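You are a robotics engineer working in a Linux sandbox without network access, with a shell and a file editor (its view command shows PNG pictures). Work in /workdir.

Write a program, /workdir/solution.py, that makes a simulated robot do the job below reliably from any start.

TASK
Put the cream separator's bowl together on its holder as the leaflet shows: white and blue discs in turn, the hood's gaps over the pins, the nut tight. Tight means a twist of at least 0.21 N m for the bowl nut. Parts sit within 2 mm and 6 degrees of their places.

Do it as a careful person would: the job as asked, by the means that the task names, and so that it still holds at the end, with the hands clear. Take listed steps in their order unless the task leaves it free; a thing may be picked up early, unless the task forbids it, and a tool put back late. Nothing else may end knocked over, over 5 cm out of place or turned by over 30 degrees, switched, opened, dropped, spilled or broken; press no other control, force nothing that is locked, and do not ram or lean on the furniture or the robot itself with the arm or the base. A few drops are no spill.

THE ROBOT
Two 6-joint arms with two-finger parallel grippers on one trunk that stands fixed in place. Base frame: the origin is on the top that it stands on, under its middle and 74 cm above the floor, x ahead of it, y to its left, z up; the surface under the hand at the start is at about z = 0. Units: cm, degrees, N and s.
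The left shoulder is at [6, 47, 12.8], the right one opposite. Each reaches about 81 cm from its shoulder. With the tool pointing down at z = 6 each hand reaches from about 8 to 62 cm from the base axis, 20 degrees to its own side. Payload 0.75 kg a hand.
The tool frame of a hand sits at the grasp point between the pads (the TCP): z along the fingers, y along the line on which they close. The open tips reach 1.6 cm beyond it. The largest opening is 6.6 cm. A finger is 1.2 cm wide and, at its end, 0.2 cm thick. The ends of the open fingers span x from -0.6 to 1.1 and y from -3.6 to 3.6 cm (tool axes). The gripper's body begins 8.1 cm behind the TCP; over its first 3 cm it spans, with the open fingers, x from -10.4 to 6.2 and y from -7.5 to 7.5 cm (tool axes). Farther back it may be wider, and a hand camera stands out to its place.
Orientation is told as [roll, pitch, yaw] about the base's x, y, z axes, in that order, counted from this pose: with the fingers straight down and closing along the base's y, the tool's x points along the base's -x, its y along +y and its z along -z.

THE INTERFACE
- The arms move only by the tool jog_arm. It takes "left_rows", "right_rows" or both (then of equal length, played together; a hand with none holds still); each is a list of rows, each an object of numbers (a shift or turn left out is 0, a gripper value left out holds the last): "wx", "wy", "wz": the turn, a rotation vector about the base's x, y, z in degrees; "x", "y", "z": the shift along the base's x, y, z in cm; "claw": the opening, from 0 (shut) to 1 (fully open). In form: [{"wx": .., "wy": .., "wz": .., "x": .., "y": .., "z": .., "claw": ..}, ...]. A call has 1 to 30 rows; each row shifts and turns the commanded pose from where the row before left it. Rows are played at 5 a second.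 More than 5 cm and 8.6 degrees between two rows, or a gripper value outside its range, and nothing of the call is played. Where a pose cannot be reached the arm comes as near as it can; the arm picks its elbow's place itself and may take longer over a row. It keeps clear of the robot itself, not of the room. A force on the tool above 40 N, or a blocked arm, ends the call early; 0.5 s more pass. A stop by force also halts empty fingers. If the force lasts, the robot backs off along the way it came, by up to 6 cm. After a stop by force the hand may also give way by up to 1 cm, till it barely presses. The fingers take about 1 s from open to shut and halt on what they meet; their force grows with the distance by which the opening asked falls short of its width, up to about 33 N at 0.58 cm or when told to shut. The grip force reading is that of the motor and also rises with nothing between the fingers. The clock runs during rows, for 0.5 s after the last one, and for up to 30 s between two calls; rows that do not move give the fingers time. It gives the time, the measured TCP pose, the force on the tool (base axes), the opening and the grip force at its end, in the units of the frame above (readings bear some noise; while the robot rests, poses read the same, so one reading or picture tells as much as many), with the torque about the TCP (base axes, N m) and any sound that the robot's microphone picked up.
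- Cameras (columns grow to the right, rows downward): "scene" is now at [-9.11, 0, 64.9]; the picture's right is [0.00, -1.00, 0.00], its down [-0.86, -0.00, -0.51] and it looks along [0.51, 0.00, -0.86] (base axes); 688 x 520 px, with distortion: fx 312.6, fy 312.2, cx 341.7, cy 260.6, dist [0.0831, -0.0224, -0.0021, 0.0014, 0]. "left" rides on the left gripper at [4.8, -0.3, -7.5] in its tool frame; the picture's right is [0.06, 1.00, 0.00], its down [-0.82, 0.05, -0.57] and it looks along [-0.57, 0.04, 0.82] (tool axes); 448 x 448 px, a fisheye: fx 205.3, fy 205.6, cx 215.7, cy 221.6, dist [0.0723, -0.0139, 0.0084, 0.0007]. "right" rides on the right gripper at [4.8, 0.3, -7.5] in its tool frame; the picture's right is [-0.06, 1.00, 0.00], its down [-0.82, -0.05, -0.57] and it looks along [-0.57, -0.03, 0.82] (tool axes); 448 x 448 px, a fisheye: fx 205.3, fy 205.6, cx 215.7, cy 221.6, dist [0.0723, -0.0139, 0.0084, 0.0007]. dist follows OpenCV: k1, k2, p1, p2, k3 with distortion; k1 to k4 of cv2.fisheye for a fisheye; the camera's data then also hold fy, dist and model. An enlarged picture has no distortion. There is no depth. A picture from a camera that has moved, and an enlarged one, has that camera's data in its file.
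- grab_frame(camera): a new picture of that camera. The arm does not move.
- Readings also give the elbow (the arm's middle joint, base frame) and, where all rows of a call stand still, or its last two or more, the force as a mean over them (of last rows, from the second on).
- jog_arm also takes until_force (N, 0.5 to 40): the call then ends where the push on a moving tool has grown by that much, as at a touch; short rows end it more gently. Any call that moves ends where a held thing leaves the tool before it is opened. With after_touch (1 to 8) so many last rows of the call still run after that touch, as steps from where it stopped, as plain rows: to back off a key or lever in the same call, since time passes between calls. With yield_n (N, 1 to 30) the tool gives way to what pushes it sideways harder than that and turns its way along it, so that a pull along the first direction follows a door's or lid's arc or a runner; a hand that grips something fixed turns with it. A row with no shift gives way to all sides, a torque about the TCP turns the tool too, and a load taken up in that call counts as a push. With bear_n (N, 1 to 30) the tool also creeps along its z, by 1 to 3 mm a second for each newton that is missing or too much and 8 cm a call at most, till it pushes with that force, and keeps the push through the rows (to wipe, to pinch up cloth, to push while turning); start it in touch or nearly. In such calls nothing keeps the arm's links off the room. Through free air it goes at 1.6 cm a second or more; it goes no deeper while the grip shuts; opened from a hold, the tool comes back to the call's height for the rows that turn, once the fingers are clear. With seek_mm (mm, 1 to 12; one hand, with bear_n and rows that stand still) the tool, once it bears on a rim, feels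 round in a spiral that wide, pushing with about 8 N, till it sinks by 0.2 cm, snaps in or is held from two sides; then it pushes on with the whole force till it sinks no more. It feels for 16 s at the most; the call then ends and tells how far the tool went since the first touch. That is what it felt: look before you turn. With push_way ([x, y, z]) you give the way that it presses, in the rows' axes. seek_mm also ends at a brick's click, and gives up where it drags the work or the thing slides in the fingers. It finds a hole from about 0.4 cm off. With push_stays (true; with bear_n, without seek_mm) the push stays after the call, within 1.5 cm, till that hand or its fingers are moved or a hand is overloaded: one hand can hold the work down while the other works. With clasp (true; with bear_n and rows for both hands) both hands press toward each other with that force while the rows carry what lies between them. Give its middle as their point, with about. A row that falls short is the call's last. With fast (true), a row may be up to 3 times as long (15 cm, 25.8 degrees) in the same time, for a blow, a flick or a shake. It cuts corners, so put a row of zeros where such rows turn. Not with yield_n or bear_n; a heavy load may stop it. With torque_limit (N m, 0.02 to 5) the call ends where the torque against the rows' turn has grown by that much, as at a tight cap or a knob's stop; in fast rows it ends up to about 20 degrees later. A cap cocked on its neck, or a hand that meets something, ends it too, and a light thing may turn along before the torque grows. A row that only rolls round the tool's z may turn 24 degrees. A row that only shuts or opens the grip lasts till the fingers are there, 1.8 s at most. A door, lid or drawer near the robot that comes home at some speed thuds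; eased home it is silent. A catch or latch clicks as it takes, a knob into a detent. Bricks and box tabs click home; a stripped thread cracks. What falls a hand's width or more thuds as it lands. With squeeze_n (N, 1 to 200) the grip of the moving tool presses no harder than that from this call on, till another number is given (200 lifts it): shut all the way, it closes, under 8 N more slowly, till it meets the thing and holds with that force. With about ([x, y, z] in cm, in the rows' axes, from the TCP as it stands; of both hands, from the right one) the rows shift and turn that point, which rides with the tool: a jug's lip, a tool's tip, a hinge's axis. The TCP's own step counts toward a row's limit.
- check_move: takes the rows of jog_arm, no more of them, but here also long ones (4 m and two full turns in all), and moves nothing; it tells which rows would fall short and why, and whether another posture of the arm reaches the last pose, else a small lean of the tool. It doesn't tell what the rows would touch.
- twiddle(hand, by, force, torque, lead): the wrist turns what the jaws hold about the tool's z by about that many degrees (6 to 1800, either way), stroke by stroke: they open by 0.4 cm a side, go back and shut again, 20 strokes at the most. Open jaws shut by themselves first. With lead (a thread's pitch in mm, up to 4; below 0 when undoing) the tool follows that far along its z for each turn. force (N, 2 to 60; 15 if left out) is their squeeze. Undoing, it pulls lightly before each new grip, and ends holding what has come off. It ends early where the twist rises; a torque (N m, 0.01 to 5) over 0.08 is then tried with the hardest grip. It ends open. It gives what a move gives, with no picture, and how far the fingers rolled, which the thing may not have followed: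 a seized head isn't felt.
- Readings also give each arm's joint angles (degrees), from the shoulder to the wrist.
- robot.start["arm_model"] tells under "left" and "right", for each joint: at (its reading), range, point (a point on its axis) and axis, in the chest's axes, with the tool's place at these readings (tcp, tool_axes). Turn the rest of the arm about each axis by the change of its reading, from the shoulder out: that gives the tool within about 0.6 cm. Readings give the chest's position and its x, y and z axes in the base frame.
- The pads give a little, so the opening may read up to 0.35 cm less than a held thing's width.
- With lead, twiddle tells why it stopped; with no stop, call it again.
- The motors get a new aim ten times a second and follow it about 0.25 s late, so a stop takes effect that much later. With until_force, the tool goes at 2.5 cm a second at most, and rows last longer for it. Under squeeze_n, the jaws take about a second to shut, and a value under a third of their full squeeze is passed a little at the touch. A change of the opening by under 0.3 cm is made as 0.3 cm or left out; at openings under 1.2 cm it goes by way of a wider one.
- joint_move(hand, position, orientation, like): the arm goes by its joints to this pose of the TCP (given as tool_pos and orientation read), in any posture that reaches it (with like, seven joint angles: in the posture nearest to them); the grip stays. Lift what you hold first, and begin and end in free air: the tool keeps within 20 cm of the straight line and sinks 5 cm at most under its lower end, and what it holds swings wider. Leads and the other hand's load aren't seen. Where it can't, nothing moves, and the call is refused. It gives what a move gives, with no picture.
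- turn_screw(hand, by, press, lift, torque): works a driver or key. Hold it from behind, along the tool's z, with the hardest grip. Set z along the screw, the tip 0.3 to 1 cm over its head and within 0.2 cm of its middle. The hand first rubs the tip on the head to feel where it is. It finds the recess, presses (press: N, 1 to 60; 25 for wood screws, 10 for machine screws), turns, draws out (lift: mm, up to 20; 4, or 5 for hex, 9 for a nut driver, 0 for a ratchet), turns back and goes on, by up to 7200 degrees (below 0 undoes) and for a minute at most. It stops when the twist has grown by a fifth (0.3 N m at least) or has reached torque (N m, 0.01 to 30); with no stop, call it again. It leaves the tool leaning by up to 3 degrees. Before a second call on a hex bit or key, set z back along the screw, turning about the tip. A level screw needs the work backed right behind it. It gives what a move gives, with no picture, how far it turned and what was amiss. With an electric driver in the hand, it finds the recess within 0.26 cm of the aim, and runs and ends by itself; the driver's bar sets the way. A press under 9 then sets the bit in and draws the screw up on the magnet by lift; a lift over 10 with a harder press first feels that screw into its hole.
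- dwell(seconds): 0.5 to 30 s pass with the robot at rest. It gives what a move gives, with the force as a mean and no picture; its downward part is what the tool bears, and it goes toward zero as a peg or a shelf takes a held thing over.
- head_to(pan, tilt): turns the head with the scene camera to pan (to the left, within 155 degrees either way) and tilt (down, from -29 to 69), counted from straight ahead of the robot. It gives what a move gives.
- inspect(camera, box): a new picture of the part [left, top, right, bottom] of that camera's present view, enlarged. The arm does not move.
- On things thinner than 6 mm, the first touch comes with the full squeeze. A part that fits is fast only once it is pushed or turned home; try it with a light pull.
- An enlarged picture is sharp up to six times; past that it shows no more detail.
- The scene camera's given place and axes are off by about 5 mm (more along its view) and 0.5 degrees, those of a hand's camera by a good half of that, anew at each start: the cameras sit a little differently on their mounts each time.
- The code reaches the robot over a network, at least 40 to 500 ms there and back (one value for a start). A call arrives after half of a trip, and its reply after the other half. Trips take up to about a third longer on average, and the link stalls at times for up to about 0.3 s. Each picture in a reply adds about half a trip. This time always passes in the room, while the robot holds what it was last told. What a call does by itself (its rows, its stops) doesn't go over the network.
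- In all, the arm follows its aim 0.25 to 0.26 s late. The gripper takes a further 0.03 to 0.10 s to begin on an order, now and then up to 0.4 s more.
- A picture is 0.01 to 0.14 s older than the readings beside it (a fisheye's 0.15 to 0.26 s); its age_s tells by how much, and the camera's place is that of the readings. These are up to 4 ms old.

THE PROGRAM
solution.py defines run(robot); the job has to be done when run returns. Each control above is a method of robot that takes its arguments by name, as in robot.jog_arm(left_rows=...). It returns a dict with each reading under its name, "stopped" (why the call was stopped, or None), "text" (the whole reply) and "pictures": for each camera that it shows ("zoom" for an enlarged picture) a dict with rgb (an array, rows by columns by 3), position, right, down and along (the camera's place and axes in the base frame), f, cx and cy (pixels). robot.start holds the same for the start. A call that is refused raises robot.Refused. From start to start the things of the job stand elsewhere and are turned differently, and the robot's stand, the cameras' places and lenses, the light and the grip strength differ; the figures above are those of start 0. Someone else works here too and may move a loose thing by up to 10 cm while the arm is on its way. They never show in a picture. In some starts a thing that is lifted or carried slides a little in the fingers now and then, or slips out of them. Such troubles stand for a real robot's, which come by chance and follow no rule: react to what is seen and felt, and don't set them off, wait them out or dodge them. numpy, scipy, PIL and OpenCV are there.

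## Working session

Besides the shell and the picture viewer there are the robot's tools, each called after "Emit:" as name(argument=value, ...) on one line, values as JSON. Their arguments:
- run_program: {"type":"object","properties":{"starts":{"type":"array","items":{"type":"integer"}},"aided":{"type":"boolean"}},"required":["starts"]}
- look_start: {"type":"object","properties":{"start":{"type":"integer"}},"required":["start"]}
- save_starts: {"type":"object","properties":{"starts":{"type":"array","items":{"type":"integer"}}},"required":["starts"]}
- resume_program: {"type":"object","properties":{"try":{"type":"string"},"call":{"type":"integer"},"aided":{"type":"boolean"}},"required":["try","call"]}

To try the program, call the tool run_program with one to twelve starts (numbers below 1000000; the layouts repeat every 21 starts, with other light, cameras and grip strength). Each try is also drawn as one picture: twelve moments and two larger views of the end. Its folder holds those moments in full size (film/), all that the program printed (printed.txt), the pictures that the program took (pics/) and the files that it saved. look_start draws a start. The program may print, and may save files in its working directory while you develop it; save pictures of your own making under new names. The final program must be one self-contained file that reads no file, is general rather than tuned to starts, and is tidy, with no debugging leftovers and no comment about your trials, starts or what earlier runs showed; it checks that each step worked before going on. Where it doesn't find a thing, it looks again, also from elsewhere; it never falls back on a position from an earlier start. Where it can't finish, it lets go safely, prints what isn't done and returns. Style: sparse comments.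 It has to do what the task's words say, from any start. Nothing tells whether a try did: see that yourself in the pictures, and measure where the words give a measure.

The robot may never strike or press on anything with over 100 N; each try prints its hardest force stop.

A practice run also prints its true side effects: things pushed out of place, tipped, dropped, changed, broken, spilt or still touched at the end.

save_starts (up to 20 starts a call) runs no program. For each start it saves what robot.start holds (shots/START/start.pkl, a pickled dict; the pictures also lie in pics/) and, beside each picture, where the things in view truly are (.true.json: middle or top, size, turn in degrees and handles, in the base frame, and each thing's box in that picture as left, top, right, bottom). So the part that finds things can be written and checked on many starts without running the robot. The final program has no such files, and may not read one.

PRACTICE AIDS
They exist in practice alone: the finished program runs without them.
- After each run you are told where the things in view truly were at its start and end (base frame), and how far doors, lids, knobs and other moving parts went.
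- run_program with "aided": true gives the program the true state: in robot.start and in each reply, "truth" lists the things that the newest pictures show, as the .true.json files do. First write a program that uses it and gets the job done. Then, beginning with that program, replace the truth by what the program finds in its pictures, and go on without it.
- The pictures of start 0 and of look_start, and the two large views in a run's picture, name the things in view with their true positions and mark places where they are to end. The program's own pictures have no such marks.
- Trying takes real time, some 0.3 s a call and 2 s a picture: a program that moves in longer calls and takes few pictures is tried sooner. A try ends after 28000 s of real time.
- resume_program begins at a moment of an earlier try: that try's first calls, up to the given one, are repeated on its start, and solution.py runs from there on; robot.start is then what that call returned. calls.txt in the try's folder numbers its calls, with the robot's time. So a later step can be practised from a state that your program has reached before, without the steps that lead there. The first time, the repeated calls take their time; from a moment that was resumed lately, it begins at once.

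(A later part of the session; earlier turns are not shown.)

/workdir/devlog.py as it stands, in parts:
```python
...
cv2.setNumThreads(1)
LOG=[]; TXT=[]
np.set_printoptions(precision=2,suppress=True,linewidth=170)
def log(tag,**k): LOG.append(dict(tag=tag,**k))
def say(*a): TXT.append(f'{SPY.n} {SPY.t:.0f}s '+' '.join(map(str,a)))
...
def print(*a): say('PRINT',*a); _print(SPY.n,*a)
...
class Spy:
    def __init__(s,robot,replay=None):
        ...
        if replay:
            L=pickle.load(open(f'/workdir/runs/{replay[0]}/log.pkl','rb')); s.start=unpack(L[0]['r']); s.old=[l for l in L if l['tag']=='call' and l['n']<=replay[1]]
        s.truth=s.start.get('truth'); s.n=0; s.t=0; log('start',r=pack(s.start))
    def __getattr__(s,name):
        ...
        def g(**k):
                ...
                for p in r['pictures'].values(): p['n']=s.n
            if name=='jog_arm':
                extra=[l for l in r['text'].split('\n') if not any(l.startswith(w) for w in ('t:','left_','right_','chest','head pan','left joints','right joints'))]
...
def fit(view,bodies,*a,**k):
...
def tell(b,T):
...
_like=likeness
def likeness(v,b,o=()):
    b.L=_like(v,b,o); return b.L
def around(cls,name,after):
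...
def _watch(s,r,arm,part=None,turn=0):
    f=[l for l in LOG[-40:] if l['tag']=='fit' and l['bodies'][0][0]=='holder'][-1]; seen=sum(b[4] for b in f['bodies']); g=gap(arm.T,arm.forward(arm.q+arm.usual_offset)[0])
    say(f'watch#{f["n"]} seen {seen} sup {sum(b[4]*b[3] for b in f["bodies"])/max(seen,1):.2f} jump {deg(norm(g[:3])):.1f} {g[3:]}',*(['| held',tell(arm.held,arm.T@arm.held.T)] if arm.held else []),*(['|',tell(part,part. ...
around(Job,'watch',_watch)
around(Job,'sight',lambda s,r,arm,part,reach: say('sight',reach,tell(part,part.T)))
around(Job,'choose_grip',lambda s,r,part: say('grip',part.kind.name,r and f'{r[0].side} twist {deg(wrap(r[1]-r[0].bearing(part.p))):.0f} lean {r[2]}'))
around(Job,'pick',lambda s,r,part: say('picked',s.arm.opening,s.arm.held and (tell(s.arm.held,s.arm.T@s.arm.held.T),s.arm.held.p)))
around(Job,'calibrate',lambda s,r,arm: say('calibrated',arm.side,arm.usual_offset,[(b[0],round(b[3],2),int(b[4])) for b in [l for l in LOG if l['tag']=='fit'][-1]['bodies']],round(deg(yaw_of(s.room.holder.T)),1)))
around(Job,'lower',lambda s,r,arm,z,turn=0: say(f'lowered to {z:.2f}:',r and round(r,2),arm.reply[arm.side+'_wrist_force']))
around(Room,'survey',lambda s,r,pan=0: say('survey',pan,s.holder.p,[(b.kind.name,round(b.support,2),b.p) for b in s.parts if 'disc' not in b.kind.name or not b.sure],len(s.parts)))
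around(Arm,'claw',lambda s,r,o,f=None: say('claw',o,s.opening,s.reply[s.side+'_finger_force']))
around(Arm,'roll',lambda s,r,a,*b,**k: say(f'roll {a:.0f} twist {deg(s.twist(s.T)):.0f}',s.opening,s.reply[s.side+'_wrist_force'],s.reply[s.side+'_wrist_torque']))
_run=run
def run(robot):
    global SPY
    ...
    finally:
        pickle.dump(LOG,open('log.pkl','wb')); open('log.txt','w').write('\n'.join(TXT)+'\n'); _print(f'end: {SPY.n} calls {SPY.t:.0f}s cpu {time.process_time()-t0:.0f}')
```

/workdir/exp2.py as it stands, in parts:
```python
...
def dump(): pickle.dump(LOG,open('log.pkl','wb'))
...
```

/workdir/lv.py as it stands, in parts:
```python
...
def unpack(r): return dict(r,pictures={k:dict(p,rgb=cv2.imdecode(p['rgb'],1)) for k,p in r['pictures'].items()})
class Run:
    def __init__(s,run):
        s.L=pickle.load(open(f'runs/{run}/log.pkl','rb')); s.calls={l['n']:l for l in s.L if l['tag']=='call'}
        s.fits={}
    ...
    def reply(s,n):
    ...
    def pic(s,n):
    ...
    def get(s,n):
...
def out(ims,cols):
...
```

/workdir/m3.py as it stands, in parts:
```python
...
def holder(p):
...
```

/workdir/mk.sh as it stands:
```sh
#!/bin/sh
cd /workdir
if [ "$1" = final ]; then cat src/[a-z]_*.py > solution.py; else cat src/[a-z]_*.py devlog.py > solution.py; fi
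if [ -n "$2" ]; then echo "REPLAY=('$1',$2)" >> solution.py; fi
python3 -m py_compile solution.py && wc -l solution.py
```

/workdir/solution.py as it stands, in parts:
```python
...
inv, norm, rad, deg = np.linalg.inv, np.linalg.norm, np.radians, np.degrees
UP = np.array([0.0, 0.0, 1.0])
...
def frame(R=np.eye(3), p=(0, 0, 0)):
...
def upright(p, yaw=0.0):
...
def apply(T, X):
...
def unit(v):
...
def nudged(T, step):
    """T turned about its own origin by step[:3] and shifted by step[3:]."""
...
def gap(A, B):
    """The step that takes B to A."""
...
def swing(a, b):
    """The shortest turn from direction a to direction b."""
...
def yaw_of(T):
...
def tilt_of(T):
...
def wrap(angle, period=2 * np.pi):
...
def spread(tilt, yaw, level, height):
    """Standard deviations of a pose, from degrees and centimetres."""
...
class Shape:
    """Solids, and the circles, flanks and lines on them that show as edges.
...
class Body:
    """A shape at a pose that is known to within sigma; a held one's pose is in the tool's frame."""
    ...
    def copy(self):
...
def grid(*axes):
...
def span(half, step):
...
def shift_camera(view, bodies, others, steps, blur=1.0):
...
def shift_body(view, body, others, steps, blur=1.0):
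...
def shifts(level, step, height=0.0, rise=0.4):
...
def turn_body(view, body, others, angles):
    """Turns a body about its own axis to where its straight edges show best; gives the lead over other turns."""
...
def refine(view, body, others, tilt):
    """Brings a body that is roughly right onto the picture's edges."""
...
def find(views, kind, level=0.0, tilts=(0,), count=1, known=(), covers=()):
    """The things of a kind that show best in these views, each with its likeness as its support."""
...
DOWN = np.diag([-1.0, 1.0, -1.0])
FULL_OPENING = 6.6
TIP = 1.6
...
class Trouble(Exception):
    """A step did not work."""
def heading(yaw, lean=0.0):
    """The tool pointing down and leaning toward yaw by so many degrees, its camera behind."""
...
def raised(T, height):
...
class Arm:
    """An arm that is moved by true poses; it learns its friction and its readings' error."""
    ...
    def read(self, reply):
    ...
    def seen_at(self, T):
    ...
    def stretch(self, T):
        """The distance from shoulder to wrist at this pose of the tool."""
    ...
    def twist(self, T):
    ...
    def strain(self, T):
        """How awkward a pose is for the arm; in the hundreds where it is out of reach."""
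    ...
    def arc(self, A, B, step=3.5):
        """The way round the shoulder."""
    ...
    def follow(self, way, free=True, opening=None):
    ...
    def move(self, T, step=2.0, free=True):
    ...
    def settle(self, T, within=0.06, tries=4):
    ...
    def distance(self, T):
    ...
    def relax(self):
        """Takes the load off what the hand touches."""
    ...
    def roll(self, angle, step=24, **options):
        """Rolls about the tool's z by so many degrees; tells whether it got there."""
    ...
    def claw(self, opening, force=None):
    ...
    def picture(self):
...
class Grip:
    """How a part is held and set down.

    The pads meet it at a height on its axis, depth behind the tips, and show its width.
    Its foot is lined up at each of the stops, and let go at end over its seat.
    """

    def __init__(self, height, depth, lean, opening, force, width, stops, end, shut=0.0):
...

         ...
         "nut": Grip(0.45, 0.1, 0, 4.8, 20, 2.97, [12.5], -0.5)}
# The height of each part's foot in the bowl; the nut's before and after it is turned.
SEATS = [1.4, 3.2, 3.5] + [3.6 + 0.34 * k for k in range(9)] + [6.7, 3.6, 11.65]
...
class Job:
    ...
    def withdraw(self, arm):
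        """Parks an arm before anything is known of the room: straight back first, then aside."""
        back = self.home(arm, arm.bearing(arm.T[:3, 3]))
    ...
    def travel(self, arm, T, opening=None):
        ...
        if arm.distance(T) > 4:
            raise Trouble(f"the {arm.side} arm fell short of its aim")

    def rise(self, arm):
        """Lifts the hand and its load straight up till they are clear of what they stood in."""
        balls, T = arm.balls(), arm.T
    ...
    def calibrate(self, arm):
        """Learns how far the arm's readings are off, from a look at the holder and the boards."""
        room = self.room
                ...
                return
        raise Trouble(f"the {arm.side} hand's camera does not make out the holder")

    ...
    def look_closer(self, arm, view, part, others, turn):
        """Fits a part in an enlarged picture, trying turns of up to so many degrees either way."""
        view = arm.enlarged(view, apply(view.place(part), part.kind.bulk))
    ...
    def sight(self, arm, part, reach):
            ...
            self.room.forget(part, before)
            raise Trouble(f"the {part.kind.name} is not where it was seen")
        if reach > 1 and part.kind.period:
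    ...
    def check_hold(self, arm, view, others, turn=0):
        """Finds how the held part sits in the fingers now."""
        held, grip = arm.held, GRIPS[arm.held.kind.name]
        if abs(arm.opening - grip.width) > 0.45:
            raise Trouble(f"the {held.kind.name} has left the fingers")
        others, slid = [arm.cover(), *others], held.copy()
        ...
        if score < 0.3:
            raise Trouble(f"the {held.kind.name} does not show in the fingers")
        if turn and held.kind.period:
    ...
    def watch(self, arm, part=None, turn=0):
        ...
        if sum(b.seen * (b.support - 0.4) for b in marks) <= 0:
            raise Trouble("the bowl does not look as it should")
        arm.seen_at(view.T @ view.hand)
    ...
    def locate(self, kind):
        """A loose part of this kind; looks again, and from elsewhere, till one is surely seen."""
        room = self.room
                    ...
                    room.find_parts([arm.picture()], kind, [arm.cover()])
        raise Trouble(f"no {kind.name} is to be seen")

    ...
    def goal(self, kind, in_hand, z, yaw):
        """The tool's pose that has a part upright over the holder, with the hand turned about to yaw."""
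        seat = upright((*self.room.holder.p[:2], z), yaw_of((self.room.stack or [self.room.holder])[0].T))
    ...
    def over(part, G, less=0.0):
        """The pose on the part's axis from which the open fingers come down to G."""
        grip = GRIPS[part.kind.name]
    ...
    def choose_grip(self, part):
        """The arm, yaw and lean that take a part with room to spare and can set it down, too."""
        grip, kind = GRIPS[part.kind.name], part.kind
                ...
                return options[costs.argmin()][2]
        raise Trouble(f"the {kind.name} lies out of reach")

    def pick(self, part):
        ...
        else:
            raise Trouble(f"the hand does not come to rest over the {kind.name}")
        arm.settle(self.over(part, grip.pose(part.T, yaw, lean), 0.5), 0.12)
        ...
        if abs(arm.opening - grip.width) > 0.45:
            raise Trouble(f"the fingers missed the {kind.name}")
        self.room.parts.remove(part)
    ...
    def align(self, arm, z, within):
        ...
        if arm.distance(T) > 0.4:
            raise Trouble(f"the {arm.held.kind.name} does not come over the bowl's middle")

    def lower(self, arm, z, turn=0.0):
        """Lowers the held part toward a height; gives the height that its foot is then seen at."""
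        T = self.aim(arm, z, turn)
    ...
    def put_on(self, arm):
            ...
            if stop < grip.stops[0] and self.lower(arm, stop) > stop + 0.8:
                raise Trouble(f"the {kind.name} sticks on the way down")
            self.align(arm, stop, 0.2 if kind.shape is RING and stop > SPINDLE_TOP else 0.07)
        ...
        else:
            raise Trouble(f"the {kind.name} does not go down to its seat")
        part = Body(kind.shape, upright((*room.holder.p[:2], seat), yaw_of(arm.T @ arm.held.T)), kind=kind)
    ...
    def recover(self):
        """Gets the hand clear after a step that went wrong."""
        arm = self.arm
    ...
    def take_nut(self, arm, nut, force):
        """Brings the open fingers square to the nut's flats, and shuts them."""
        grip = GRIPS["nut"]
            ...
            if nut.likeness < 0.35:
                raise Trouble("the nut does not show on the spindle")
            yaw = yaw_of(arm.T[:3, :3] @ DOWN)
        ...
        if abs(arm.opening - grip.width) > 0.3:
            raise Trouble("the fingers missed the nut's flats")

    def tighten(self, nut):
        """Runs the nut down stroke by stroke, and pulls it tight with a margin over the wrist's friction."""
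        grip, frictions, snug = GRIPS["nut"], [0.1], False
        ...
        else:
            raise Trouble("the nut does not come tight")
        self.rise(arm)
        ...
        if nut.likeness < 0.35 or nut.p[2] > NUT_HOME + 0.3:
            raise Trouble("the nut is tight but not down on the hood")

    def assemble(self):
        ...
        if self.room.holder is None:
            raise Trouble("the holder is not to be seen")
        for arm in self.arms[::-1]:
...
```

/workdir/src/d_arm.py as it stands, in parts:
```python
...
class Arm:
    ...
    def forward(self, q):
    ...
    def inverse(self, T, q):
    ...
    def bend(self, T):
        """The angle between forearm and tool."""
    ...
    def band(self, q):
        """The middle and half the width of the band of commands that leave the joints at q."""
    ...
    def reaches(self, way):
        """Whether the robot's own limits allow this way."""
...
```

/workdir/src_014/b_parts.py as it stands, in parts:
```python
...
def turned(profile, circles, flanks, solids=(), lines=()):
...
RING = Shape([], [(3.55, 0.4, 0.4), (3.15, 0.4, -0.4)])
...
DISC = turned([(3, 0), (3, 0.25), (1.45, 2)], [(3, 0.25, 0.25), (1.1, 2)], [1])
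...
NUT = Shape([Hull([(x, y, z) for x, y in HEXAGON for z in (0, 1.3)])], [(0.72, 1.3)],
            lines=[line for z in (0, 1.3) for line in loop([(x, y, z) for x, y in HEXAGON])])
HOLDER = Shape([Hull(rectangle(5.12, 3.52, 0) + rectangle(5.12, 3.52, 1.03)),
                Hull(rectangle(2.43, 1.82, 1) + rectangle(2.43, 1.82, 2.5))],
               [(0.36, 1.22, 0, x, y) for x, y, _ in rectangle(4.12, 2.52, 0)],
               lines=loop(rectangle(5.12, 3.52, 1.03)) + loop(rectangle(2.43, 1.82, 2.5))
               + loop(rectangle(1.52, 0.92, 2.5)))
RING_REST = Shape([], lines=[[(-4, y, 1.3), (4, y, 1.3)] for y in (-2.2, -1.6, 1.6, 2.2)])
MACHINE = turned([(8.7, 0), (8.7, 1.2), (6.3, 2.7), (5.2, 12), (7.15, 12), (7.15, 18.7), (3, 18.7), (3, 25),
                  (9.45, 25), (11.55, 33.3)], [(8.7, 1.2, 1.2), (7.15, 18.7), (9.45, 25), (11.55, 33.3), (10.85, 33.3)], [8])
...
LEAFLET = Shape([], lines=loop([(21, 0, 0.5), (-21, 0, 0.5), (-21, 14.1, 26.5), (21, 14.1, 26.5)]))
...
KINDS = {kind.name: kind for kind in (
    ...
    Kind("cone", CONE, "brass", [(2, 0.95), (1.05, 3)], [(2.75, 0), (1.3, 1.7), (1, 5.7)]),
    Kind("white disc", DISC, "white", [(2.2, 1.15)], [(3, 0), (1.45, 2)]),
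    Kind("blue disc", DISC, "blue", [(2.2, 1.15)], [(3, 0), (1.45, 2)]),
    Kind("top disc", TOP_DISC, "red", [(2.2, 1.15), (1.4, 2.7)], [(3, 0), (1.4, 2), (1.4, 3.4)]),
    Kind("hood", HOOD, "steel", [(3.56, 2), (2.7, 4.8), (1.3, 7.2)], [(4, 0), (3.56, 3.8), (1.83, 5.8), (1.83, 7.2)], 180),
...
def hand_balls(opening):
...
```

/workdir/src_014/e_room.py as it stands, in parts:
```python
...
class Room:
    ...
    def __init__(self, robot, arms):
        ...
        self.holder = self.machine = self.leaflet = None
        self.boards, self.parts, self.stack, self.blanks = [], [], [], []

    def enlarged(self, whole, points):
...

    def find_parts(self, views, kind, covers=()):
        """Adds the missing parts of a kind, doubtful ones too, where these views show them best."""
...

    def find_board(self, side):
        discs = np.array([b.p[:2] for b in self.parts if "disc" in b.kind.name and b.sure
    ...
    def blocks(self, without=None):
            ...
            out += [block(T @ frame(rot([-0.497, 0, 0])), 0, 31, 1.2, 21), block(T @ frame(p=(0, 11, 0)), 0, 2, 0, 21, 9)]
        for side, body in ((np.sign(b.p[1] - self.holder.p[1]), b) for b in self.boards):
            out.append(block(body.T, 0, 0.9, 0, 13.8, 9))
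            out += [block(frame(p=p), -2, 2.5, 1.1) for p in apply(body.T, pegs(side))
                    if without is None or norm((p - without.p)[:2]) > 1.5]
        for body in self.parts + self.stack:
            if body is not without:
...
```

View /workdir/pics/a.png

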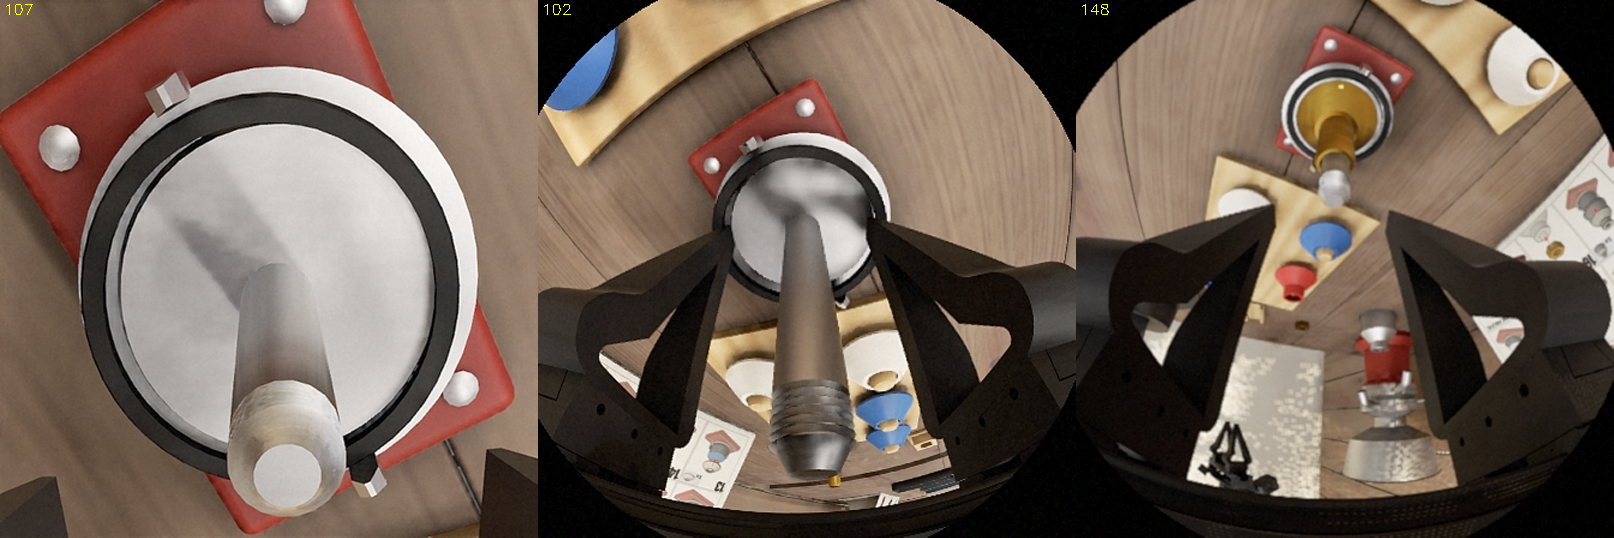

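```bash
cd /workdir && python3 - <<'E'
p='src/b_parts.py'; s=open(p).read()
s=s.replace("RING_REST = Shape([], lines=[[(-4, y, 1.3), (4, y, 1.3)] for y in (-2.2, -1.6, 1.6, 2.2)])\n","")
open(p,'w').write(s)

p='src/e_room.py'; s=open(p).read()
s=s.replace("        self.boards, self.parts, self.stack, self.blanks = [], [], [], []\n","        self.boards, self.parts, self.stack, self.blanks, self.fallen = [], [], [], [], set()\n")
a=s.index('    def find_parts(self'); b=s.index('    def find_board(self')
s=s[:a]+'''    def search(self, views, kind, count, covers, without=None):
        """The parts of a kind that these views show, apart from those known; a fallen one may lie anyhow."""
        level, tilts, sure = RESTS[kind.name]
        known = [b for b in self.parts if b.sure and b is not without] + self.stack
        found = find(views, kind, level, tilts, count, known, [*covers, *self.stack])
        if kind in self.fallen and sum(b.support > sure for b in found) < self.missing(kind) + bool(without):
            for level in (0, 1.2):
                found += find(views, kind, level, (0, 11, 22, 33), count, known, [*covers, *self.stack])
        return sorted(found, key=lambda b: -b.support)

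    def find_parts(self, views, kind, covers=()):
        """Adds the missing parts of a kind, doubtful ones too, where these views show them best."""
        count = self.missing(kind)
        if count <= 0:
            return
        found = self.search(views, kind, count + len(self.blanks), covers)
        for body in found:
            body.support -= 0.2 * sum(k is kind and norm((p - body.p)[:2]) < 3 for k, p in self.blanks)
            body.sure, body.tried = body.support > RESTS[kind.name][2], []
        doubtful = [b for b in self.parts if b.kind is kind and not b.sure]
        known, best = [b for b in self.parts if b.sure] + self.stack, []
        for body in sorted(found + doubtful, key=lambda b: -b.support):
            if body.support > 0.25 and all(norm((body.p - b.p)[:2]) > 3 for b in known + best):
                best.append(body)
        self.parts = [b for b in self.parts if b not in doubtful] + best[:count]

    def forget(self, part, place):
        self.parts.remove(part)
        self.blanks.append((part.kind, place))

    def pegs(self):
        return [p for b in self.boards for p in apply(b.T, pegs(np.sign(b.p[1] - self.holder.p[1])))]

    def off_axis(self, p):
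        return norm((p - self.holder.p)[:2])

'''+s[b:]
s=s.replace('''        for side, body in ((np.sign(b.p[1] - self.holder.p[1]), b) for b in self.boards):
            out.append(block(body.T, 0, 0.9, 0, 13.8, 9))
            out += [block(frame(p=p), -2, 2.5, 1.1) for p in apply(body.T, pegs(side))
                    if without is None or norm((p - without.p)[:2]) > 1.5]
''','''        out += [block(b.T, 0, 0.9, 0, 13.8, 9) for b in self.boards]
        out += [block(frame(p=p), -2, 2.5, 1.1) for p in self.pegs() if not without or norm((p - without.p)[:2]) > 1.5]
''')
open(p,'w').write(s)
E
cat > src/f_job.py <<'E'


# --------------------------------------------------------------------- job

class Grip:
    """How a part is held and set down.

    The pads meet it at a height on its axis, depth behind the tips, and show its width.
    Its foot is lined up at each of the stops, and let go at end over its seat.
    Each of the tries is a turn and a shift with which it is offered to the seat.
    """

    def __init__(self, height, depth, lean, opening, force, width, stops, end, shut=0.0, tries=((0, 0, 0),)):
        self.height, self.depth, self.lean, self.opening, self.shut = height, depth, lean, opening, shut
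        self.force, self.width, self.stops, self.end, self.tries = force, width, stops, end, [(0, 0, 0), *tries]

    def pose(self, T, yaw, lean):
        R = swing(UP, T[:3, 2]) @ heading(yaw, lean)
        return frame(R, apply(T, UP * self.height) - R @ (np.clip(lean / 60, 0, 0.24), 0, TIP - self.depth))


SPINDLE_TOP = 12.0
OFF_A_PEG = Grip(0.12, 0.5, 20, 6.6, 12, 5.9, [12.4], 0.6)
OFF_THE_BENCH = Grip(0.12, 0.16, 0, 6.6, 12, 5.9, [12.4], 0.5)
GRIPS = {"base": Grip(5, 0.1, 15, 3.5, 25, 1.3, [3.2], -0.4,
                      tries=[(0, 0, 0), (0, 0.2, 0), (0, -0.2, 0), (0, 0, 0.2), (0, 0, -0.2), (4, 0, 0), (-4, 0, 0)]),
         "ring": Grip(0.2, 0.25, 0, 4.4, 8, 5.4, [12.8, 4.7], 0.35, shut=6.0),
         "cone": Grip(3.6, 0.1, 20, 4.5, 15, 2.0, [12.4], 0.0),
         "white disc": OFF_A_PEG, "blue disc": OFF_A_PEG,
         "top disc": Grip(2.5, 0.1, 20, 5, 15, 2.77, [12.4], 0.3),
         "hood": Grip(6.15, 0.1, 20, 5.5, 25, 3.62, [12.4, 5.8], -0.5, tries=[(t, 0, 0) for t in (7, -7, 14, -14)]),
         "nut": Grip(0.45, 0.1, 0, 4.8, 20, 2.97, [12.5], -0.5)}
# The height of each part's foot in the bowl; the nut's before it is turned.
SEATS = [1.4, 3.2, 3.5] + [3.6 + 0.34 * k for k in range(9)] + [6.7, 3.6, 11.65]
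NUT_HOME = 10.8
KEYED = ("base", "hood")


class Job:
    def __init__(self, robot):
        self.arms = [Arm(robot, side) for side in ("left", "right")]
        self.room = Room(robot, self.arms)
        self.arm, self.released, self.tight = self.arms[0], None, False

    # Getting about.

    @staticmethod
    def home(arm, bearing=None):
        bearing = rad(20) * np.sign(arm.shoulder[1]) if bearing is None else bearing
        return frame(heading(bearing), (*(arm.shoulder[:2] + 24 * np.array([np.cos(bearing), np.sin(bearing)])), 24))

    def withdraw(self, arm):
        """Parks an arm before anything is known of the room: straight back first, then aside."""
        self.arm, back = arm, self.home(arm, arm.bearing(arm.T[:3, 3]))
        arm.follow(arm.arc(arm.T, back) + arm.arc(back, self.home(arm)))

    def park(self, arm):
        if arm.distance(self.home(arm)) > 5:
            arm.offset = arm.usual_offset
            arm.follow(self.room.route(arm, self.home(arm)))

    def travel(self, arm, T, opening=None):
        if arm is not self.arm:
            self.park(self.arm)
        self.arm, arm.offset, arm.wide = arm, arm.usual_offset, opening or arm.wide
        arm.follow(self.room.route(arm, T), opening=opening)
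        if arm.distance(T) > 4:
            raise Trouble(f"the {arm.side} arm fell short of its aim")

    def rise(self, arm):
        """Lifts the hand and its load straight up till they are clear of what they stood in."""
        balls, T = arm.balls(), arm.T
        low = (apply(T, balls[:, :3])[:, 2] - balls[:, 3]).min()
        clear = SPINDLE_TOP + 0.8 if self.room.holder and self.room.off_axis(T[:3, 3]) < 8 else min(low + 4, 8)
        if clear > low + 0.3:
            arm.move(raised(T, clear - low))

    # Looking.

    def survey(self):
        room = self.room
        for pan in (0, 25, -25):
            if not (room.holder and room.machine and room.leaflet and len(room.boards) == 2):
                room.survey(pan)
        if room.holder is None:
            raise Trouble("the holder is not to be seen")

    def calibrate(self, arm):
        """Learns how far the arm's readings are off, from a look at the holder and the boards."""
        room = self.room
        for lean, height in ((20, 14), (12, 17), (28, 16)):
            self.travel(arm, frame(heading(arm.bearing(room.holder.p), lean), room.holder.p + UP * height))
            view, cover = arm.picture(), [arm.cover()]
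            marks = [Body(HOLDER, room.holder.T, spread(0, 1, 0, 0))] + [b.copy() for b in room.boards]
            turns = grid(*[span(rad(8), rad(0.6))] * 2, span(rad(6), rad(2)), [0], [0], [0])
            shift_camera(view, marks, marks + cover, turns, 1.5)
            fit(view, marks, spread(3, 3, 2, 2), cover, (8, 6, 5, 4))
            shift_camera(view, marks, marks + cover, shifts(1, 0.1, 0.4))
            fit(view, marks, spread(1.5, 1.5, 1, 1), cover)
            if all(b.support > 0.6 for b in marks if b.seen > 30) and marks[0].seen > 30:
                arm.seen_at(view.T @ view.hand)
                arm.usual_offset = arm.offset
                room.holder.T, room.boards = marks[0].T, marks[1:]
                return
            if marks[0].support > 0.7:
                room.boards = [b for b, mark in zip(room.boards, marks[1:]) if mark.support > 0.4 or mark.seen <= 30]
        raise Trouble(f"the {arm.side} hand's camera does not make out the holder")

    @staticmethod
    def follow_part(view, part, others, reach):
        """Fits a part that lies within reach of where it is thought to be; gives its likeness."""
        if reach > 1:
            shift_body(view, part, others, shifts(reach, reach / 16, 1.2), 2.0)
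        shift_body(view, part, others, shifts(min(reach, 0.8), 0.06, 0.4, 0.2))
        fit(view, [part], None, others)
        return likeness(view, part, others)

    @staticmethod
    def look_closer(arm, view, part, others, turn):
        """Fits a part in an enlarged picture, trying turns of up to so many degrees either way."""
        view = arm.enlarged(view, apply(view.place(part), part.kind.bulk))
        fit(view, [part], None, others, (6, 4))
        turn_body(view, part, others, span(min(rad(turn), part.kind.period / 2), rad(1)))
        fit(view, [part], None, others, (4, 3, 2, 2))

    def sight(self, arm, part, reach):
        """Looks at a loose part from the hand, and around for it if it does not show well there."""
        room, view, before = self.room, arm.picture(), part.p.copy()
        others = [arm.cover()] + [b for b in room.parts + room.stack if b is not part and norm((b.p - part.p)[:2]) < 12]
        part.sigma = spread(2, 3, 0.6, 0.5)
        score = self.follow_part(view, part, others, reach)
        if score < 0.55:
            for body in room.search([view], part.kind, 1, others[:1], part):
                if body.support > max(score, 0.45):
                    part.T, score = body.T, body.support
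        if score < 0.4:
            room.forget(part, before)
            raise Trouble(f"the {part.kind.name} is not where it was seen")
        part.sure = True
        if reach > 1 and part.kind.period:
            self.look_closer(arm, view, part, others, 90)

    def check_hold(self, arm, view, others, turn=0):
        """Finds how the held part sits in the fingers now."""
        held = arm.held
        if abs(arm.opening - held.grip.width) > 0.5:
            raise Trouble(f"the {held.kind.name} has left the fingers")
        others, slid = [arm.cover(), *others], held.copy()
        score = self.follow_part(view, held, others, 0.4)
        if score < 0.55:
            tool, T = view.T @ view.hand, view.place(slid)
            moves = grid(span(rad(20), rad(2)), span(1, 0.1), span(1, 0.1))
            turns, lever = moves[:, :1] * tool[:3, 1], T[:3, 3] - apply(tool, UP * TIP)
            steps = np.c_[turns, Rotation.from_rotvec(turns).apply(lever) - lever + moves[:, 1:] @ tool[:3, ::2].T]
            shift_body(view, slid, others, steps)
            better = self.follow_part(view, slid, others, 0.2)
            if better > score:
                held.T, score = slid.T, better
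        if score < 0.3:
            raise Trouble(f"the {held.kind.name} does not show in the fingers")
        if turn and held.kind.period:
            self.look_closer(arm, view, held, others, turn)

    def watch(self, arm, part=None, turn=0):
        """Looks at the bowl and corrects the arm's pose and the held part's by it; gives the view and what is in it."""
        arm.offset = arm.usual_offset
        view, marks = arm.picture(), [b.copy() for b in (self.room.holder, *self.room.stack)]
        cover = [b for b in (arm.cover(), arm.held, part) if b]
        for reach in (0.8, 2):
            view.T = arm.T @ arm.mount
            shift_camera(view, marks, marks + cover, shifts(reach, reach / 16, 0.4 * reach, 0.2 * reach), reach)
            fit(view, marks, spread(0.2, 0.2, 0.12, 0.08), cover, (3, 2, 2, 1.5))
            if sum(b.seen * (b.support - 0.4) for b in marks) > 0:
                break
        else:
            raise Trouble("the bowl does not look as it should")
        arm.seen_at(view.T @ view.hand)
        if arm.held:
            self.check_hold(arm, view, marks, turn)
        return view, marks + cover

    def locate(self, kind):
        """A loose part of this kind; looks again, and from elsewhere, till one is surely seen."""
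        room = self.room
        sweep = [(arm, bearing, radius) for radius in (26, 44) for bearing in (-25, 20, 65) for arm in self.arms]
        for place in (0, 25, -25, *sweep, None):
            parts = [b for b in room.parts if b.kind is kind and (b.sure or place is None)]
            if parts:
                return min(parts, key=lambda b: norm(b.p - self.arm.shoulder) + 2 * room.off_axis(b.p) + 50 * len(b.tried)
                           + 99 * ((b.p - room.holder.p)[1] * self.arm.shoulder[1] < 0) - 300 * (room.off_axis(b.p) < 8))
            if isinstance(place, int):
                self.park(self.arm)
                room.survey(place)
            elif place:
                arm, bearing = place[0], rad(place[1]) * -np.sign(place[0].shoulder[1])
                p = arm.shoulder[:2] + place[2] * np.array([np.cos(bearing), np.sin(bearing)])
                T = frame(heading(bearing, -10), (*p, 19))
                if abs(p[1]) < 62 and clearance(room.blocks(), [T], arm.balls()).min() > 3:
                    self.travel(arm, T, FULL_OPENING)
                    room.find_parts([arm.picture()], kind, [arm.cover()])
        raise Trouble(f"no {kind.name} is to be seen")

    # Taking a part.

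    def goal(self, kind, in_hand, z, yaw):
        """The tool's pose that has a part upright over the holder, with the hand turned about to yaw."""
        seat = upright((*self.room.holder.p[:2], z), yaw_of((self.room.stack or [self.room.holder])[0].T))
        turn = wrap(yaw - yaw_of((seat @ inv(in_hand))[:3, :3] @ DOWN))
        return seat @ upright((0, 0, 0), np.pi * round(turn / np.pi) if kind.name in KEYED else turn) @ inv(in_hand)

    def grip_for(self, part):
        flat = part.kind in self.room.fallen and all(norm((p - part.p)[:2]) > 1.8 for p in self.room.pegs())
        return OFF_THE_BENCH if part.kind.shape is DISC and flat else GRIPS[part.kind.name]

    def over(self, part, G, less=0.0):
        """The pose on the part's axis from which the open fingers come down to G."""
        grip, floor = self.grip_for(part), SPINDLE_TOP + 1 if self.room.off_axis(part.p) < 6 else 5.6
        height = max(part.kind.height + 1.5, 3.5, floor - part.p[2]) - grip.height + grip.depth
        return frame(G[:3, :3], G[:3, 3] + part.T[:3, 2] * (height - less))

    def choose_grip(self, part, habit):
        """The arm, yaw and lean that take a part with room to spare and can set it down, too."""
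        room, grip, kind = self.room, self.grip_for(part), part.kind
        yaws = yaw_of(part.T) + rad(np.arange(30, 390, 60)) if kind.shape is NUT else rad(np.arange(0, 360, 10))
        leans = [lean for lean in range(grip.lean - 30, 21 if kind.shape is RING else 41, 10) if lean >= -15]
        choices, poses, costs = [], [], []

        def alike(a, b):
            return a[0] is b[0] and abs(wrap(a[1] - b[1])) < rad(25) and abs(a[2] - b[2]) <= 10
        for arm, yaw, lean in itertools.product(self.arms, yaws, leans):
            G = grip.pose(part.T, yaw, lean)
            way = self.over(part, G), self.over(part, G, 1.5), G
            cost = max(arm.strain(way[0]), arm.strain(G)) + ((lean - grip.lean) / 8) ** 2 + 0.3 * (arm is not self.arm)
            if cost < 500:
                cost += arm.strain(self.goal(kind, inv(G) @ part.T, grip.stops[0] + 1, arm.bearing(room.holder.p)))
                cost += 2 * sum(alike((arm, yaw, lean), choice) for choice in part.tried)
                choices.append((arm, yaw, lean))
                poses.append(way)
                costs.append(cost + habit * min(arm.distance(way[0]), 6))
        if choices:
            balls = hand_balls(grip.opening)
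            free = clearance(room.blocks(part), np.concatenate(poses), balls).reshape(len(poses), 3, -1).min(1)
            costs += 6 * np.maximum(np.minimum(balls[:, 3], 2) - free, 0).max(1) ** 2 + 500 * (free.min(1) < -1)
        for _ in range(30):
            if not choices or costs.min() > 500:
                break
            best = costs.argmin()
            if self.within_reach(choices[best][0], poses[best]):
                return choices[best]
            costs += [1.5 * alike(choice, choices[best]) for choice in choices]
            costs[best] = np.inf
        raise Trouble(f"the {kind.name} lies out of reach")

    def within_reach(self, arm, way):
        inward = unit((arm.shoulder - way[-1][:3, 3]) * (1, 1, 0))
        try:
            return arm.reaches([*self.room.route(arm, way[0]), *way, nudged(way[-1], np.r_[0, 0, 0, 0.5 * inward])])
        except Trouble:
            return False

    def pick(self, part):
        kind = part.kind
        for look in range(6):
            arm, yaw, lean = self.choose_grip(part, 0.3 * look ** 2)
            grip = self.grip_for(part)
            ready = self.over(part, grip.pose(part.T, yaw, lean))
            if look and arm.distance(ready) < 2:
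                break
            self.travel(arm, ready, grip.opening)
            self.sight(arm, part, 2.5)
        else:
            raise Trouble(f"the hand does not come to rest over the {kind.name}")
        part.tried.append((arm, yaw, lean))
        arm.settle(self.over(part, grip.pose(part.T, yaw, lean), 0.5), 0.12)
        arm.move(grip.pose(part.T, yaw, lean))
        self.sight(arm, part, 0.8)
        G = grip.pose(part.T, yaw, lean)
        if arm.distance(G) < 1.6:
            arm.settle(G, 0.1, 3)
        if arm.distance(G) > 0.6:
            raise Trouble(f"the fingers do not come round the {kind.name}")
        arm.claw(grip.shut, grip.force)
        if abs(arm.opening - grip.width) > 0.45:
            raise Trouble(f"the fingers missed the {kind.name}")
        self.room.parts.remove(part)
        arm.held = Body(kind.shape, inv(arm.T) @ part.T, np.r_[rad([3, 5, 3]), 0.25, 0.2, 0.25], kind, True)
        arm.held.origin, arm.held.grip = part.T, grip
        arm.move(self.over(part, arm.T) if self.room.off_axis(part.p) < 6 else raised(arm.T, 4))
        self.check_hold(arm, arm.picture(), [], 20)

    # Putting it on.

    def aim(self, arm, z, offer):
        turn, *shift = offer
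        T = self.goal(arm.held.kind, arm.held.T, z, yaw_of(arm.T[:3, :3] @ DOWN))
        return upright(self.room.holder.p + (*shift, 0), rad(turn)) @ upright(-self.room.holder.p) @ T

    def align(self, arm, z, within, offer=(0, 0, 0)):
        for look in range(5):
            self.watch(arm, turn=12 if look == 0 else 0)
            T = self.aim(arm, z, offer)
            if norm(gap(T, arm.T) * (4, 4, 4, 1, 1, 0.4)) < 1.3 * within:
                return
            arm.settle(T, within)
        if arm.distance(T) > 0.4:
            raise Trouble(f"the {arm.held.kind.name} does not come over the bowl's middle")

    def lower(self, arm, z, offer=(0, 0, 0)):
        """Lowers the held part toward a height; gives the height that its foot is then seen at."""
        T = self.aim(arm, z, offer)
        arm.move(T, np.clip(arm.distance(T) / 5, 0.4, 1.5), free=False)
        self.watch(arm)
        return (arm.T @ arm.held.T)[2, 3]

    def put_on(self, arm):
        room, kind, grip = self.room, arm.held.kind, arm.held.grip
        seat, last = SEATS[len(room.stack)], grip.stops[-1]
        self.travel(arm, self.goal(kind, arm.held.T, grip.stops[0] + 1, arm.bearing(room.holder.p)))
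        for stop in grip.stops[:-1]:
            self.align(arm, stop, 0.2 if kind.shape is RING else 0.1)
            if self.lower(arm, last) > last + 0.8:
                raise Trouble(f"the {kind.name} sticks on the way down")
        for offer in grip.tries:
            self.align(arm, last, 0.07, offer)
            if self.lower(arm, seat + grip.end, offer) < seat + max(grip.end, 0) + 0.45:
                return self.let_go(arm)
            arm.move(self.aim(arm, last, offer), free=False)
        raise Trouble(f"the {kind.name} does not go down to its seat")

    def let_go(self, arm):
        held, arm.held = arm.held, None
        self.released = Body(held.shape, arm.T @ held.T, kind=held.kind)
        arm.relax()
        arm.claw(arm.wide)
        self.rise(arm)

    def put_back(self, arm):
        G = arm.held.origin @ inv(arm.held.T)
        self.travel(arm, raised(G, 4))
        arm.settle(raised(G, 3), 0.1)
        arm.move(G, 0.8, free=False)
        self.let_go(arm)

    def check_seat(self, arm):
        """Takes the part that left the fingers into the bowl if it is seen in its seat, or else looks where it lies."""
        room, kind, yaw = self.room, self.released.kind, yaw_of(self.released.T)
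        seat = np.r_[room.holder.p[:2], SEATS[len(room.stack)]]
        if room.off_axis(self.released.p) < 5:
            part = Body(kind.shape, upright(seat, yaw), spread(1.5, 3, 0.15, 0.15), kind)
            view, others = self.watch(arm, part)
            askew = Body(kind.shape, upright(seat + UP, yaw), spread(4, 3, 0.4, 0.5), kind)
            fit(view, [part], None, others, (3, 2, 2, 1.5))
            score = likeness(view, part, others)
            if score > 0.35 and kind.period:
                self.look_closer(arm, view, part, others, 30 if kind.shape is NUT else 10)
            if score > 0.35 and part.p[2] < seat[2] + 0.5 and room.off_axis(part.p) < 0.4 and tilt_of(part.T) < 5:
                part.T, part.sigma = upright(seat, yaw_of(part.T)), spread(0.2, 0.5, 0.03, 0.02)
                room.stack.append(part)
                self.released = None
                return
            others.remove(part)
            for height in np.arange(seat[2] + 0.6, SPINDLE_TOP + 0.5, 1.2):
                body = Body(kind.shape, upright(np.r_[seat[:2], height], yaw), askew.sigma, kind)
                self.follow_part(view, body, others, 0.8)
                refine(view, body, others, 10)
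                body.support, body.sure, body.tried = likeness(view, body, others), True, []
                askew = max(askew, body, key=lambda b: b.support)
            if askew.support > 0.45:
                room.parts.append(askew)
        self.released = None
        room.fallen.add(kind)
        room.find_parts([arm.picture()], kind, [arm.cover()])
        if room.missing(kind):
            self.park(arm)
            room.survey()
        raise Trouble(f"the {kind.name} is not in its seat")

    def recover(self):
        """Gets the hand clear after a step that went wrong."""
        arm = self.arm
        arm.relax()
        if not arm.held:
            arm.claw(arm.wide)
        else:
            try:
                self.check_hold(arm, arm.picture(), [])
            except Trouble:
                return self.let_go(arm)
        self.rise(arm)

    def attempt(self, step, *arguments):
        for failures in range(9):
            try:
                if failures:
                    self.recover()
                if failures in (3, 6) and self.arm.held:
                    self.put_back(self.arm)
                return step(*arguments)
            except Trouble as trouble:
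                print(f"Setback: {trouble}")
                last = trouble
        raise last

    def add(self, kind):
        if not self.released:
            if not self.arm.held:
                self.pick(self.locate(kind))
            self.put_on(self.arm)
        self.check_seat(self.arm)

    # The nut.

    def see_nut(self, arm, nut, turn):
        nut.sigma = spread(0.5, 4, 0.2, 0.2)
        view, others = self.watch(arm, nut)
        if self.follow_part(view, nut, others, 0.4) < 0.35:
            raise Trouble("the nut does not show on the spindle")
        if turn:
            self.look_closer(arm, view, nut, others, turn)

    def take_nut(self, arm, nut, force):
        """Brings the open fingers square to the nut's flats, and shuts them."""
        grip = GRIPS["nut"]
        for look in range(4):
            self.see_nut(arm, nut, 30 if look == 0 else 0)
            yaw = yaw_of(arm.T[:3, :3] @ DOWN)
            G = grip.pose(upright(nut.p), yaw + wrap(yaw_of(nut.T) + np.pi / 2 - yaw, np.pi / 3), 0)
            if arm.distance(G) < 0.13:
                break
            if arm.T[2, 3] > G[2, 3] + 1.5:
                arm.settle(raised(G, 1.4), 0.15)
            arm.settle(G, 0.07, 3)
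        arm.relax()
        arm.claw(0, force)
        if abs(arm.opening - grip.width) > 0.3:
            raise Trouble("the fingers missed the nut's flats")

    def tighten(self, nut):
        """Runs the nut down stroke by stroke, and pulls it tight with a margin over the wrist's friction."""
        grip, frictions, snug = GRIPS["nut"], [0.1], False
        arm = min(self.arms, key=lambda arm: arm.stretch(grip.pose(nut.T, 0, 0)))
        yaw = arm.bearing(nut.p) + rad(120)
        yaw += wrap(yaw_of(nut.T) + np.pi / 2 - yaw, np.pi / 3)
        self.travel(arm, self.over(nut, grip.pose(nut.T, yaw, 0)), grip.opening)
        for _ in range(16):
            self.take_nut(arm, nut, 200 if snug else 15)
            start, tight = deg(arm.twist(arm.T)), False
            if snug:
                for _ in range(20):
                    arm.roll(3, 1)
                    tight = arm.reply[arm.side + "_wrist_torque"][2] > np.median(frictions) + 0.45
                    if tight or arm.opening > grip.width + 0.2:
                        break
                snug = arm.opening > grip.width + 0.2
            else:
                snug = not arm.roll(start + 160, torque_limit=0.1)
                frictions += [] if snug else [abs(arm.reply[arm.side + "_wrist_torque"][2])]
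            end = deg(arm.twist(arm.T))
            arm.relax()
            arm.claw(grip.opening)
            nut.T = upright((*self.room.holder.p[:2], max(NUT_HOME, nut.p[2] - 0.15 * (start - end) / 360)),
                            yaw_of(nut.T) - rad(start - end))
            if tight:
                break
            arm.roll(-60 * np.floor(((30 if snug else 150) - end) / 60))
        else:
            raise Trouble("the nut does not come tight")
        self.rise(arm)
        self.see_nut(arm, nut, 10)
        if nut.p[2] > NUT_HOME + 0.3:
            raise Trouble("the nut is tight but not down on the hood")
        self.tight = True

    def assemble(self):
        for arm in self.arms[::-1]:
            self.attempt(self.withdraw, arm)
        self.attempt(self.survey)
        for arm in self.arms[::-1]:
            self.attempt(self.calibrate, arm)
        for name in ORDER:
            self.attempt(self.add, KINDS[name])
        self.attempt(self.tighten, self.room.stack.pop())

    def stand_back(self):
        """Leaves nothing in the fingers and the hands clear."""
        if self.arm.held:
            self.put_back(self.arm)
        self.park(self.arm)


def run(robot):
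    job = Job(robot)
    try:
        job.assemble()
    except Trouble as trouble:
        print(f"Not done: {', '.join(ORDER[len(job.room.stack):])} ({trouble})")
    try:
        job.attempt(job.stand_back)
    except Trouble as trouble:
        print(f"The hands are not clear: {trouble}")
E
python3 - <<'E'
p='/workdir/devlog.py'; s=open(p).read()
s=s.replace("""around(Job,'choose_grip',lambda s,r,part: say(""","""around(Job,'see_nut',lambda s,r,arm,nut,turn: say('nut',tell(nut,nut.T)))
around(Job,'within_reach',lambda s,r,arm,way: r or say('unreachable',arm.side,round(deg(arm.twist(way[-1]))),round(arm.bend(way[-1])),way[-1][:3,3]))
around(Job,'check_seat',lambda s,r,arm: say('seat',len(s.room.stack),*[tell(Body(None,T,kind=KINDS[n]),T)+f' sup {sup:.2f}' for n,T,h,sup,seen in [l for l in LOG if l['tag']=='fit'][-1]['bodies']],f'lastL {LASTL[-1]:.2f}'))
around(Job,'choose_grip',lambda s,r,part,habit: say(""")
s=s.replace("b.L=_like(v,b,o); return b.L","b.L=_like(v,b,o); LASTL.append(b.L); return b.L").replace("LOG=[]; TXT=[]","LOG=[]; TXT=[]; LASTL=[]")
s=s.replace(""",*(['|',tell(part,part.T)] if part else []))""",")")
s=s.replace("lambda s,r,arm,z,turn=0: say(f'lowered to {z:.2f}:'","lambda s,r,arm,z,turn=0: say(f'lowered to {z:.2f} {turn}:'")
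s=s.replace("[(b.kind.name,round(b.support,2),b.p) for b in s.parts if 'disc' not in b.kind.name or not b.sure]","*[f'{b.kind.name} {b.support:.2f} {b.p.round(1)}' for b in s.parts if 'disc' not in b.kind.name or not b.sure or s.fallen]")
s=s.replace("[(b[0],round(b[3],2),int(b[4]))","[(b[0],round(float(b[3]),2),int(b[4]))")
# pictures go to a side file, not into memory
s=s.replace("def log(tag,**k): LOG.append(dict(tag=tag,**k))","""OUT=open('log.pkl','wb')
def log(tag,**k):
    pickle.dump(dict(tag=tag,**k),OUT)
    if tag=='fit': LOG.append(dict(tag=tag,**k))
def load(path):
    f=open(path,'rb'); L=[]
    while f.peek(1): L.append(pickle.load(f))
    return L""")
s=s.replace("L=pickle.load(open(f'/workdir/runs/{replay[0]}/log.pkl','rb'))","L=load(f'/workdir/runs/{replay[0]}/log.pkl')")
s=s.replace("pickle.dump(LOG,open('log.pkl','wb')); ","OUT.close(); ")
s=s.replace("            if name=='jog_arm':","            if name=='check_move' and 'short' in r['text']: say('CHECK',r['text'][:260])\n            if name=='jog_arm':")
open(p,'w').write(s)
p='/workdir/lv.py'; s=open(p).read()
s=s.replace("class Run:","""def load(path):
    f=open(path,'rb'); L=[]
    while f.peek(1): L.append(pickle.load(f))
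    return L[0] if len(L)==1 else L
class Run:""").replace("s.L=pickle.load(open(f'runs/{run}/log.pkl','rb'))","s.L=load(f'runs/{run}/log.pkl')")
open(p,'w').write(s)
E
cd /workdir; ./mk.sh; python3 -m pyflakes solution.py 2>/dev/null | head
```

```text
1717 solution.py
```

```bash
cd /workdir && python3 - <<'E'
p='src/f_job.py'; s=open(p).read()
s=s.replace("self.arm, self.released, self.tight = self.arms[0], None, False","self.arm, self.released = self.arms[0], None").replace("        self.tight = True\n","")
open(p,'w').write(s)
E
cat > fake.py <<'E'
"""kinematic stand-in, to exercise the control flow"""
import sys,random,time,traceback
import lv,dev,lay
from dev import *
n=int(sys.argv[1]); noise=float(sys.argv[2]); random.seed(int(sys.argv[3]) if len(sys.argv)>3 else 0)
L=pickle.load(open(f'runs/011_start{n}/log.pkl','rb')); R14=lv.Run('014_start0')
hand=lv.unpack(R14.calls[R14.pic(400)]['r'])['pictures']; hand=list(hand.values())[0]; zoom=lv.unpack(R14.calls[409]['r'])['pictures']['zoom']
rooms=pickle.load(open('rooms.pkl','rb'))
class Fake:
    Refused=KeyError
    def __init__(s):
        s.start=L[0]['r']; s.r=dict(s.start,stopped=None,text=''); s.K={k:Arm(s,k) for k in('left','right')}; s.cmd={k:a.command for k,a in s.K.items()}; s.n=0; s.rows=0; s.turned=0
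    def jog_arm(s,left_rows=None,right_rows=None,**o):
        k='left' if left_rows else 'right'; rows=left_rows or right_rows; a=s.K[k]; s.n+=1; assert len(rows)<=30; s.rows+=len(rows); s.r=dict(s.r,stopped=None)
        for r in rows:
            st=np.array([r.get(x,0) for x in('wx','wy','wz','x','y','z')]); assert norm(st[:3])<=8.6 and norm(st[3:])<=5,st
            s.cmd[k]=nudged(s.cmd[k],np.r_[rad(st[:3]),st[3:]]); q=a.inverse(s.cmd[k],a.q); m,h=a.band(a.q); a.q=np.clip(a.q,q-m-h,q-m+h)
            if 'claw' in r:
                s.r[k+'_opening']=r['claw']*6.6
                if 'squeeze_n' in o: s.r[k+'_opening']=WIDTH[0]
            if 'torque_limit' in o: s.turned+=norm(st[:3])
        if (a.q<RANGE[k][:,0]).any() or (a.q>RANGE[k][:,1]).any(): print('   LIMIT',k,a.q)
        if 'torque_limit' in o and s.turned>2000: s.r['stopped']='torque'
        s.r[k+'_wrist_torque']=[0,0,.1 if s.turned<2000 else .7]
        T=a.forward(a.q)[0]; s.r[k+'_tool_pos']=T[:3,3]; s.r[k+'_orientation']=Rotation.from_matrix(T[:3,:3]@DOWN).as_euler('xyz',degrees=True)
        q=np.zeros(7); q[JOINTS]=a.q; s.r[k+'_joint angles']=q
        if random.random()<noise*.05: s.r['stopped']='noise'; s.cmd[k]=T
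        if s.r['stopped']: s.cmd[k]=T
        return s.r
    def check_move(s,**k): assert len(list(k.values())[0])<=30; return dict(text='would fall short' if random.random()<noise else '')
    def grab_frame(s,camera): return dict(pictures={camera:hand})
    def inspect(s,camera,box): return dict(pictures={'zoom':zoom})
    def head_to(s,**k): pass
WIDTH=[0]; RANGE={k:np.array(L[0]['r']['arm_model'][k]['range'])[JOINTS] for k in('left','right')}
def ffit(view,bodies,*a,**k):
    for b in bodies:
        b.support,b.seen=(0.9 if random.random()>noise*.3 else 0),100
        if b.kind: WIDTH[0]=GRIPS[b.kind.name].width if b.kind.name in GRIPS else 0
        if b.kind and b.kind.name=='nut' and F.turned>2000: b.T[2,3]=10.8
dev.fit=ffit; dev.shift_body=dev.shift_camera=dev.turn_body=lambda *a,**k:None
dev.likeness=lambda *a: .9 if random.random()>noise else .1
def ffind(views,kind,level=0,tilts=0,count=1,known=(),covers=()):
    out=[]
    for k,T,sure in rooms[n]['parts']:
        if k==kind.name and all(norm(T[:2,3]-b.p[:2])>2 for b in known) and random.random()>noise: b=Body(kind.shape,T.copy(),kind=kind); b.support=.9; out.append(b)
    if kind is HOLDER_KIND: b=Body(HOLDER,rooms[n]['holder'],kind=kind); b.support=.9; out=[b]
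    return out[:count]
dev.find=ffind
Room.find_machine=lambda s,w: Body(MACHINE,rooms[n]['machine']); Room.find_leaflet=lambda s,w: Body(LEAFLET,rooms[n]['leaflet'])
Room.enlarged=lambda s,w,p:w
_cg=Job.choose_grip
def cg(s,part,habit):
    r=_cg(s,part,habit); G=s.grip_for(part).pose(part.T,*r[1:])
    if not habit and 'disc' not in part.kind.name and not noise: print('  ',part.kind.name,part.p[:2],r[0].side,'twist %.0f lean %d bend %.0f'%(deg(r[0].twist(G)),r[2],r[0].bend(G)))
    return r
Job.choose_grip=cg
F=Fake(); t0=time.time(); dev.run(F); print(n,'calls',F.n,'rows',F.rows,'cpu %.0f'%(time.time()-t0))
E
export OMP_NUM_THREADS=1; (python3 fake.py 3 0 & python3 fake.py 11 0; wait) 2>&1 | tail -40
```

```text
   base [25.01 53.81] left twist 0 lean 15 bend 45
   ring [ 21.19 -39.65] right twist 4 lean 10 bend 41
   cone [42.06 40.65] left twist 0 lean 20 bend 36
   hood [ 37.95 -27.35] right twist 39 lean 20 bend 59
   nut [ 48.53 -36.24] right twist 55 lean 40 bend 46
3 calls 260 rows 2353 cpu 23
   base [13.73 35.14] left twist 120 lean 25 bend 76
   LIMIT left [120.92 -34.57 139.6  -23.78 104.13 175.27]
   LIMIT left [121.17 -30.78 146.47 -22.8   94.64 180.18]
   LIMIT left [120.55 -30.3  147.15 -23.08  93.34 180.12]
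   LIMIT left [112.04 -20.21 154.86 -28.27  74.34 181.57]
   LIMIT left [112.04 -20.21 154.86 -28.27  74.34 181.57]
   LIMIT left [112.04 -27.72 150.39 -27.25  84.94 175.91]
   ring [ 18.66 -55.98] right twist -5 lean 0 bend 50
   cone [34.69 32.87] left twist -4 lean 20 bend 31
   hood [ 31.02 -58.81] right twist -35 lean 20 bend 46
   nut [ 40.28 -53.83] right twist 38 lean 30 bend 30
11 calls 258 rows 2368 cpu 23
```

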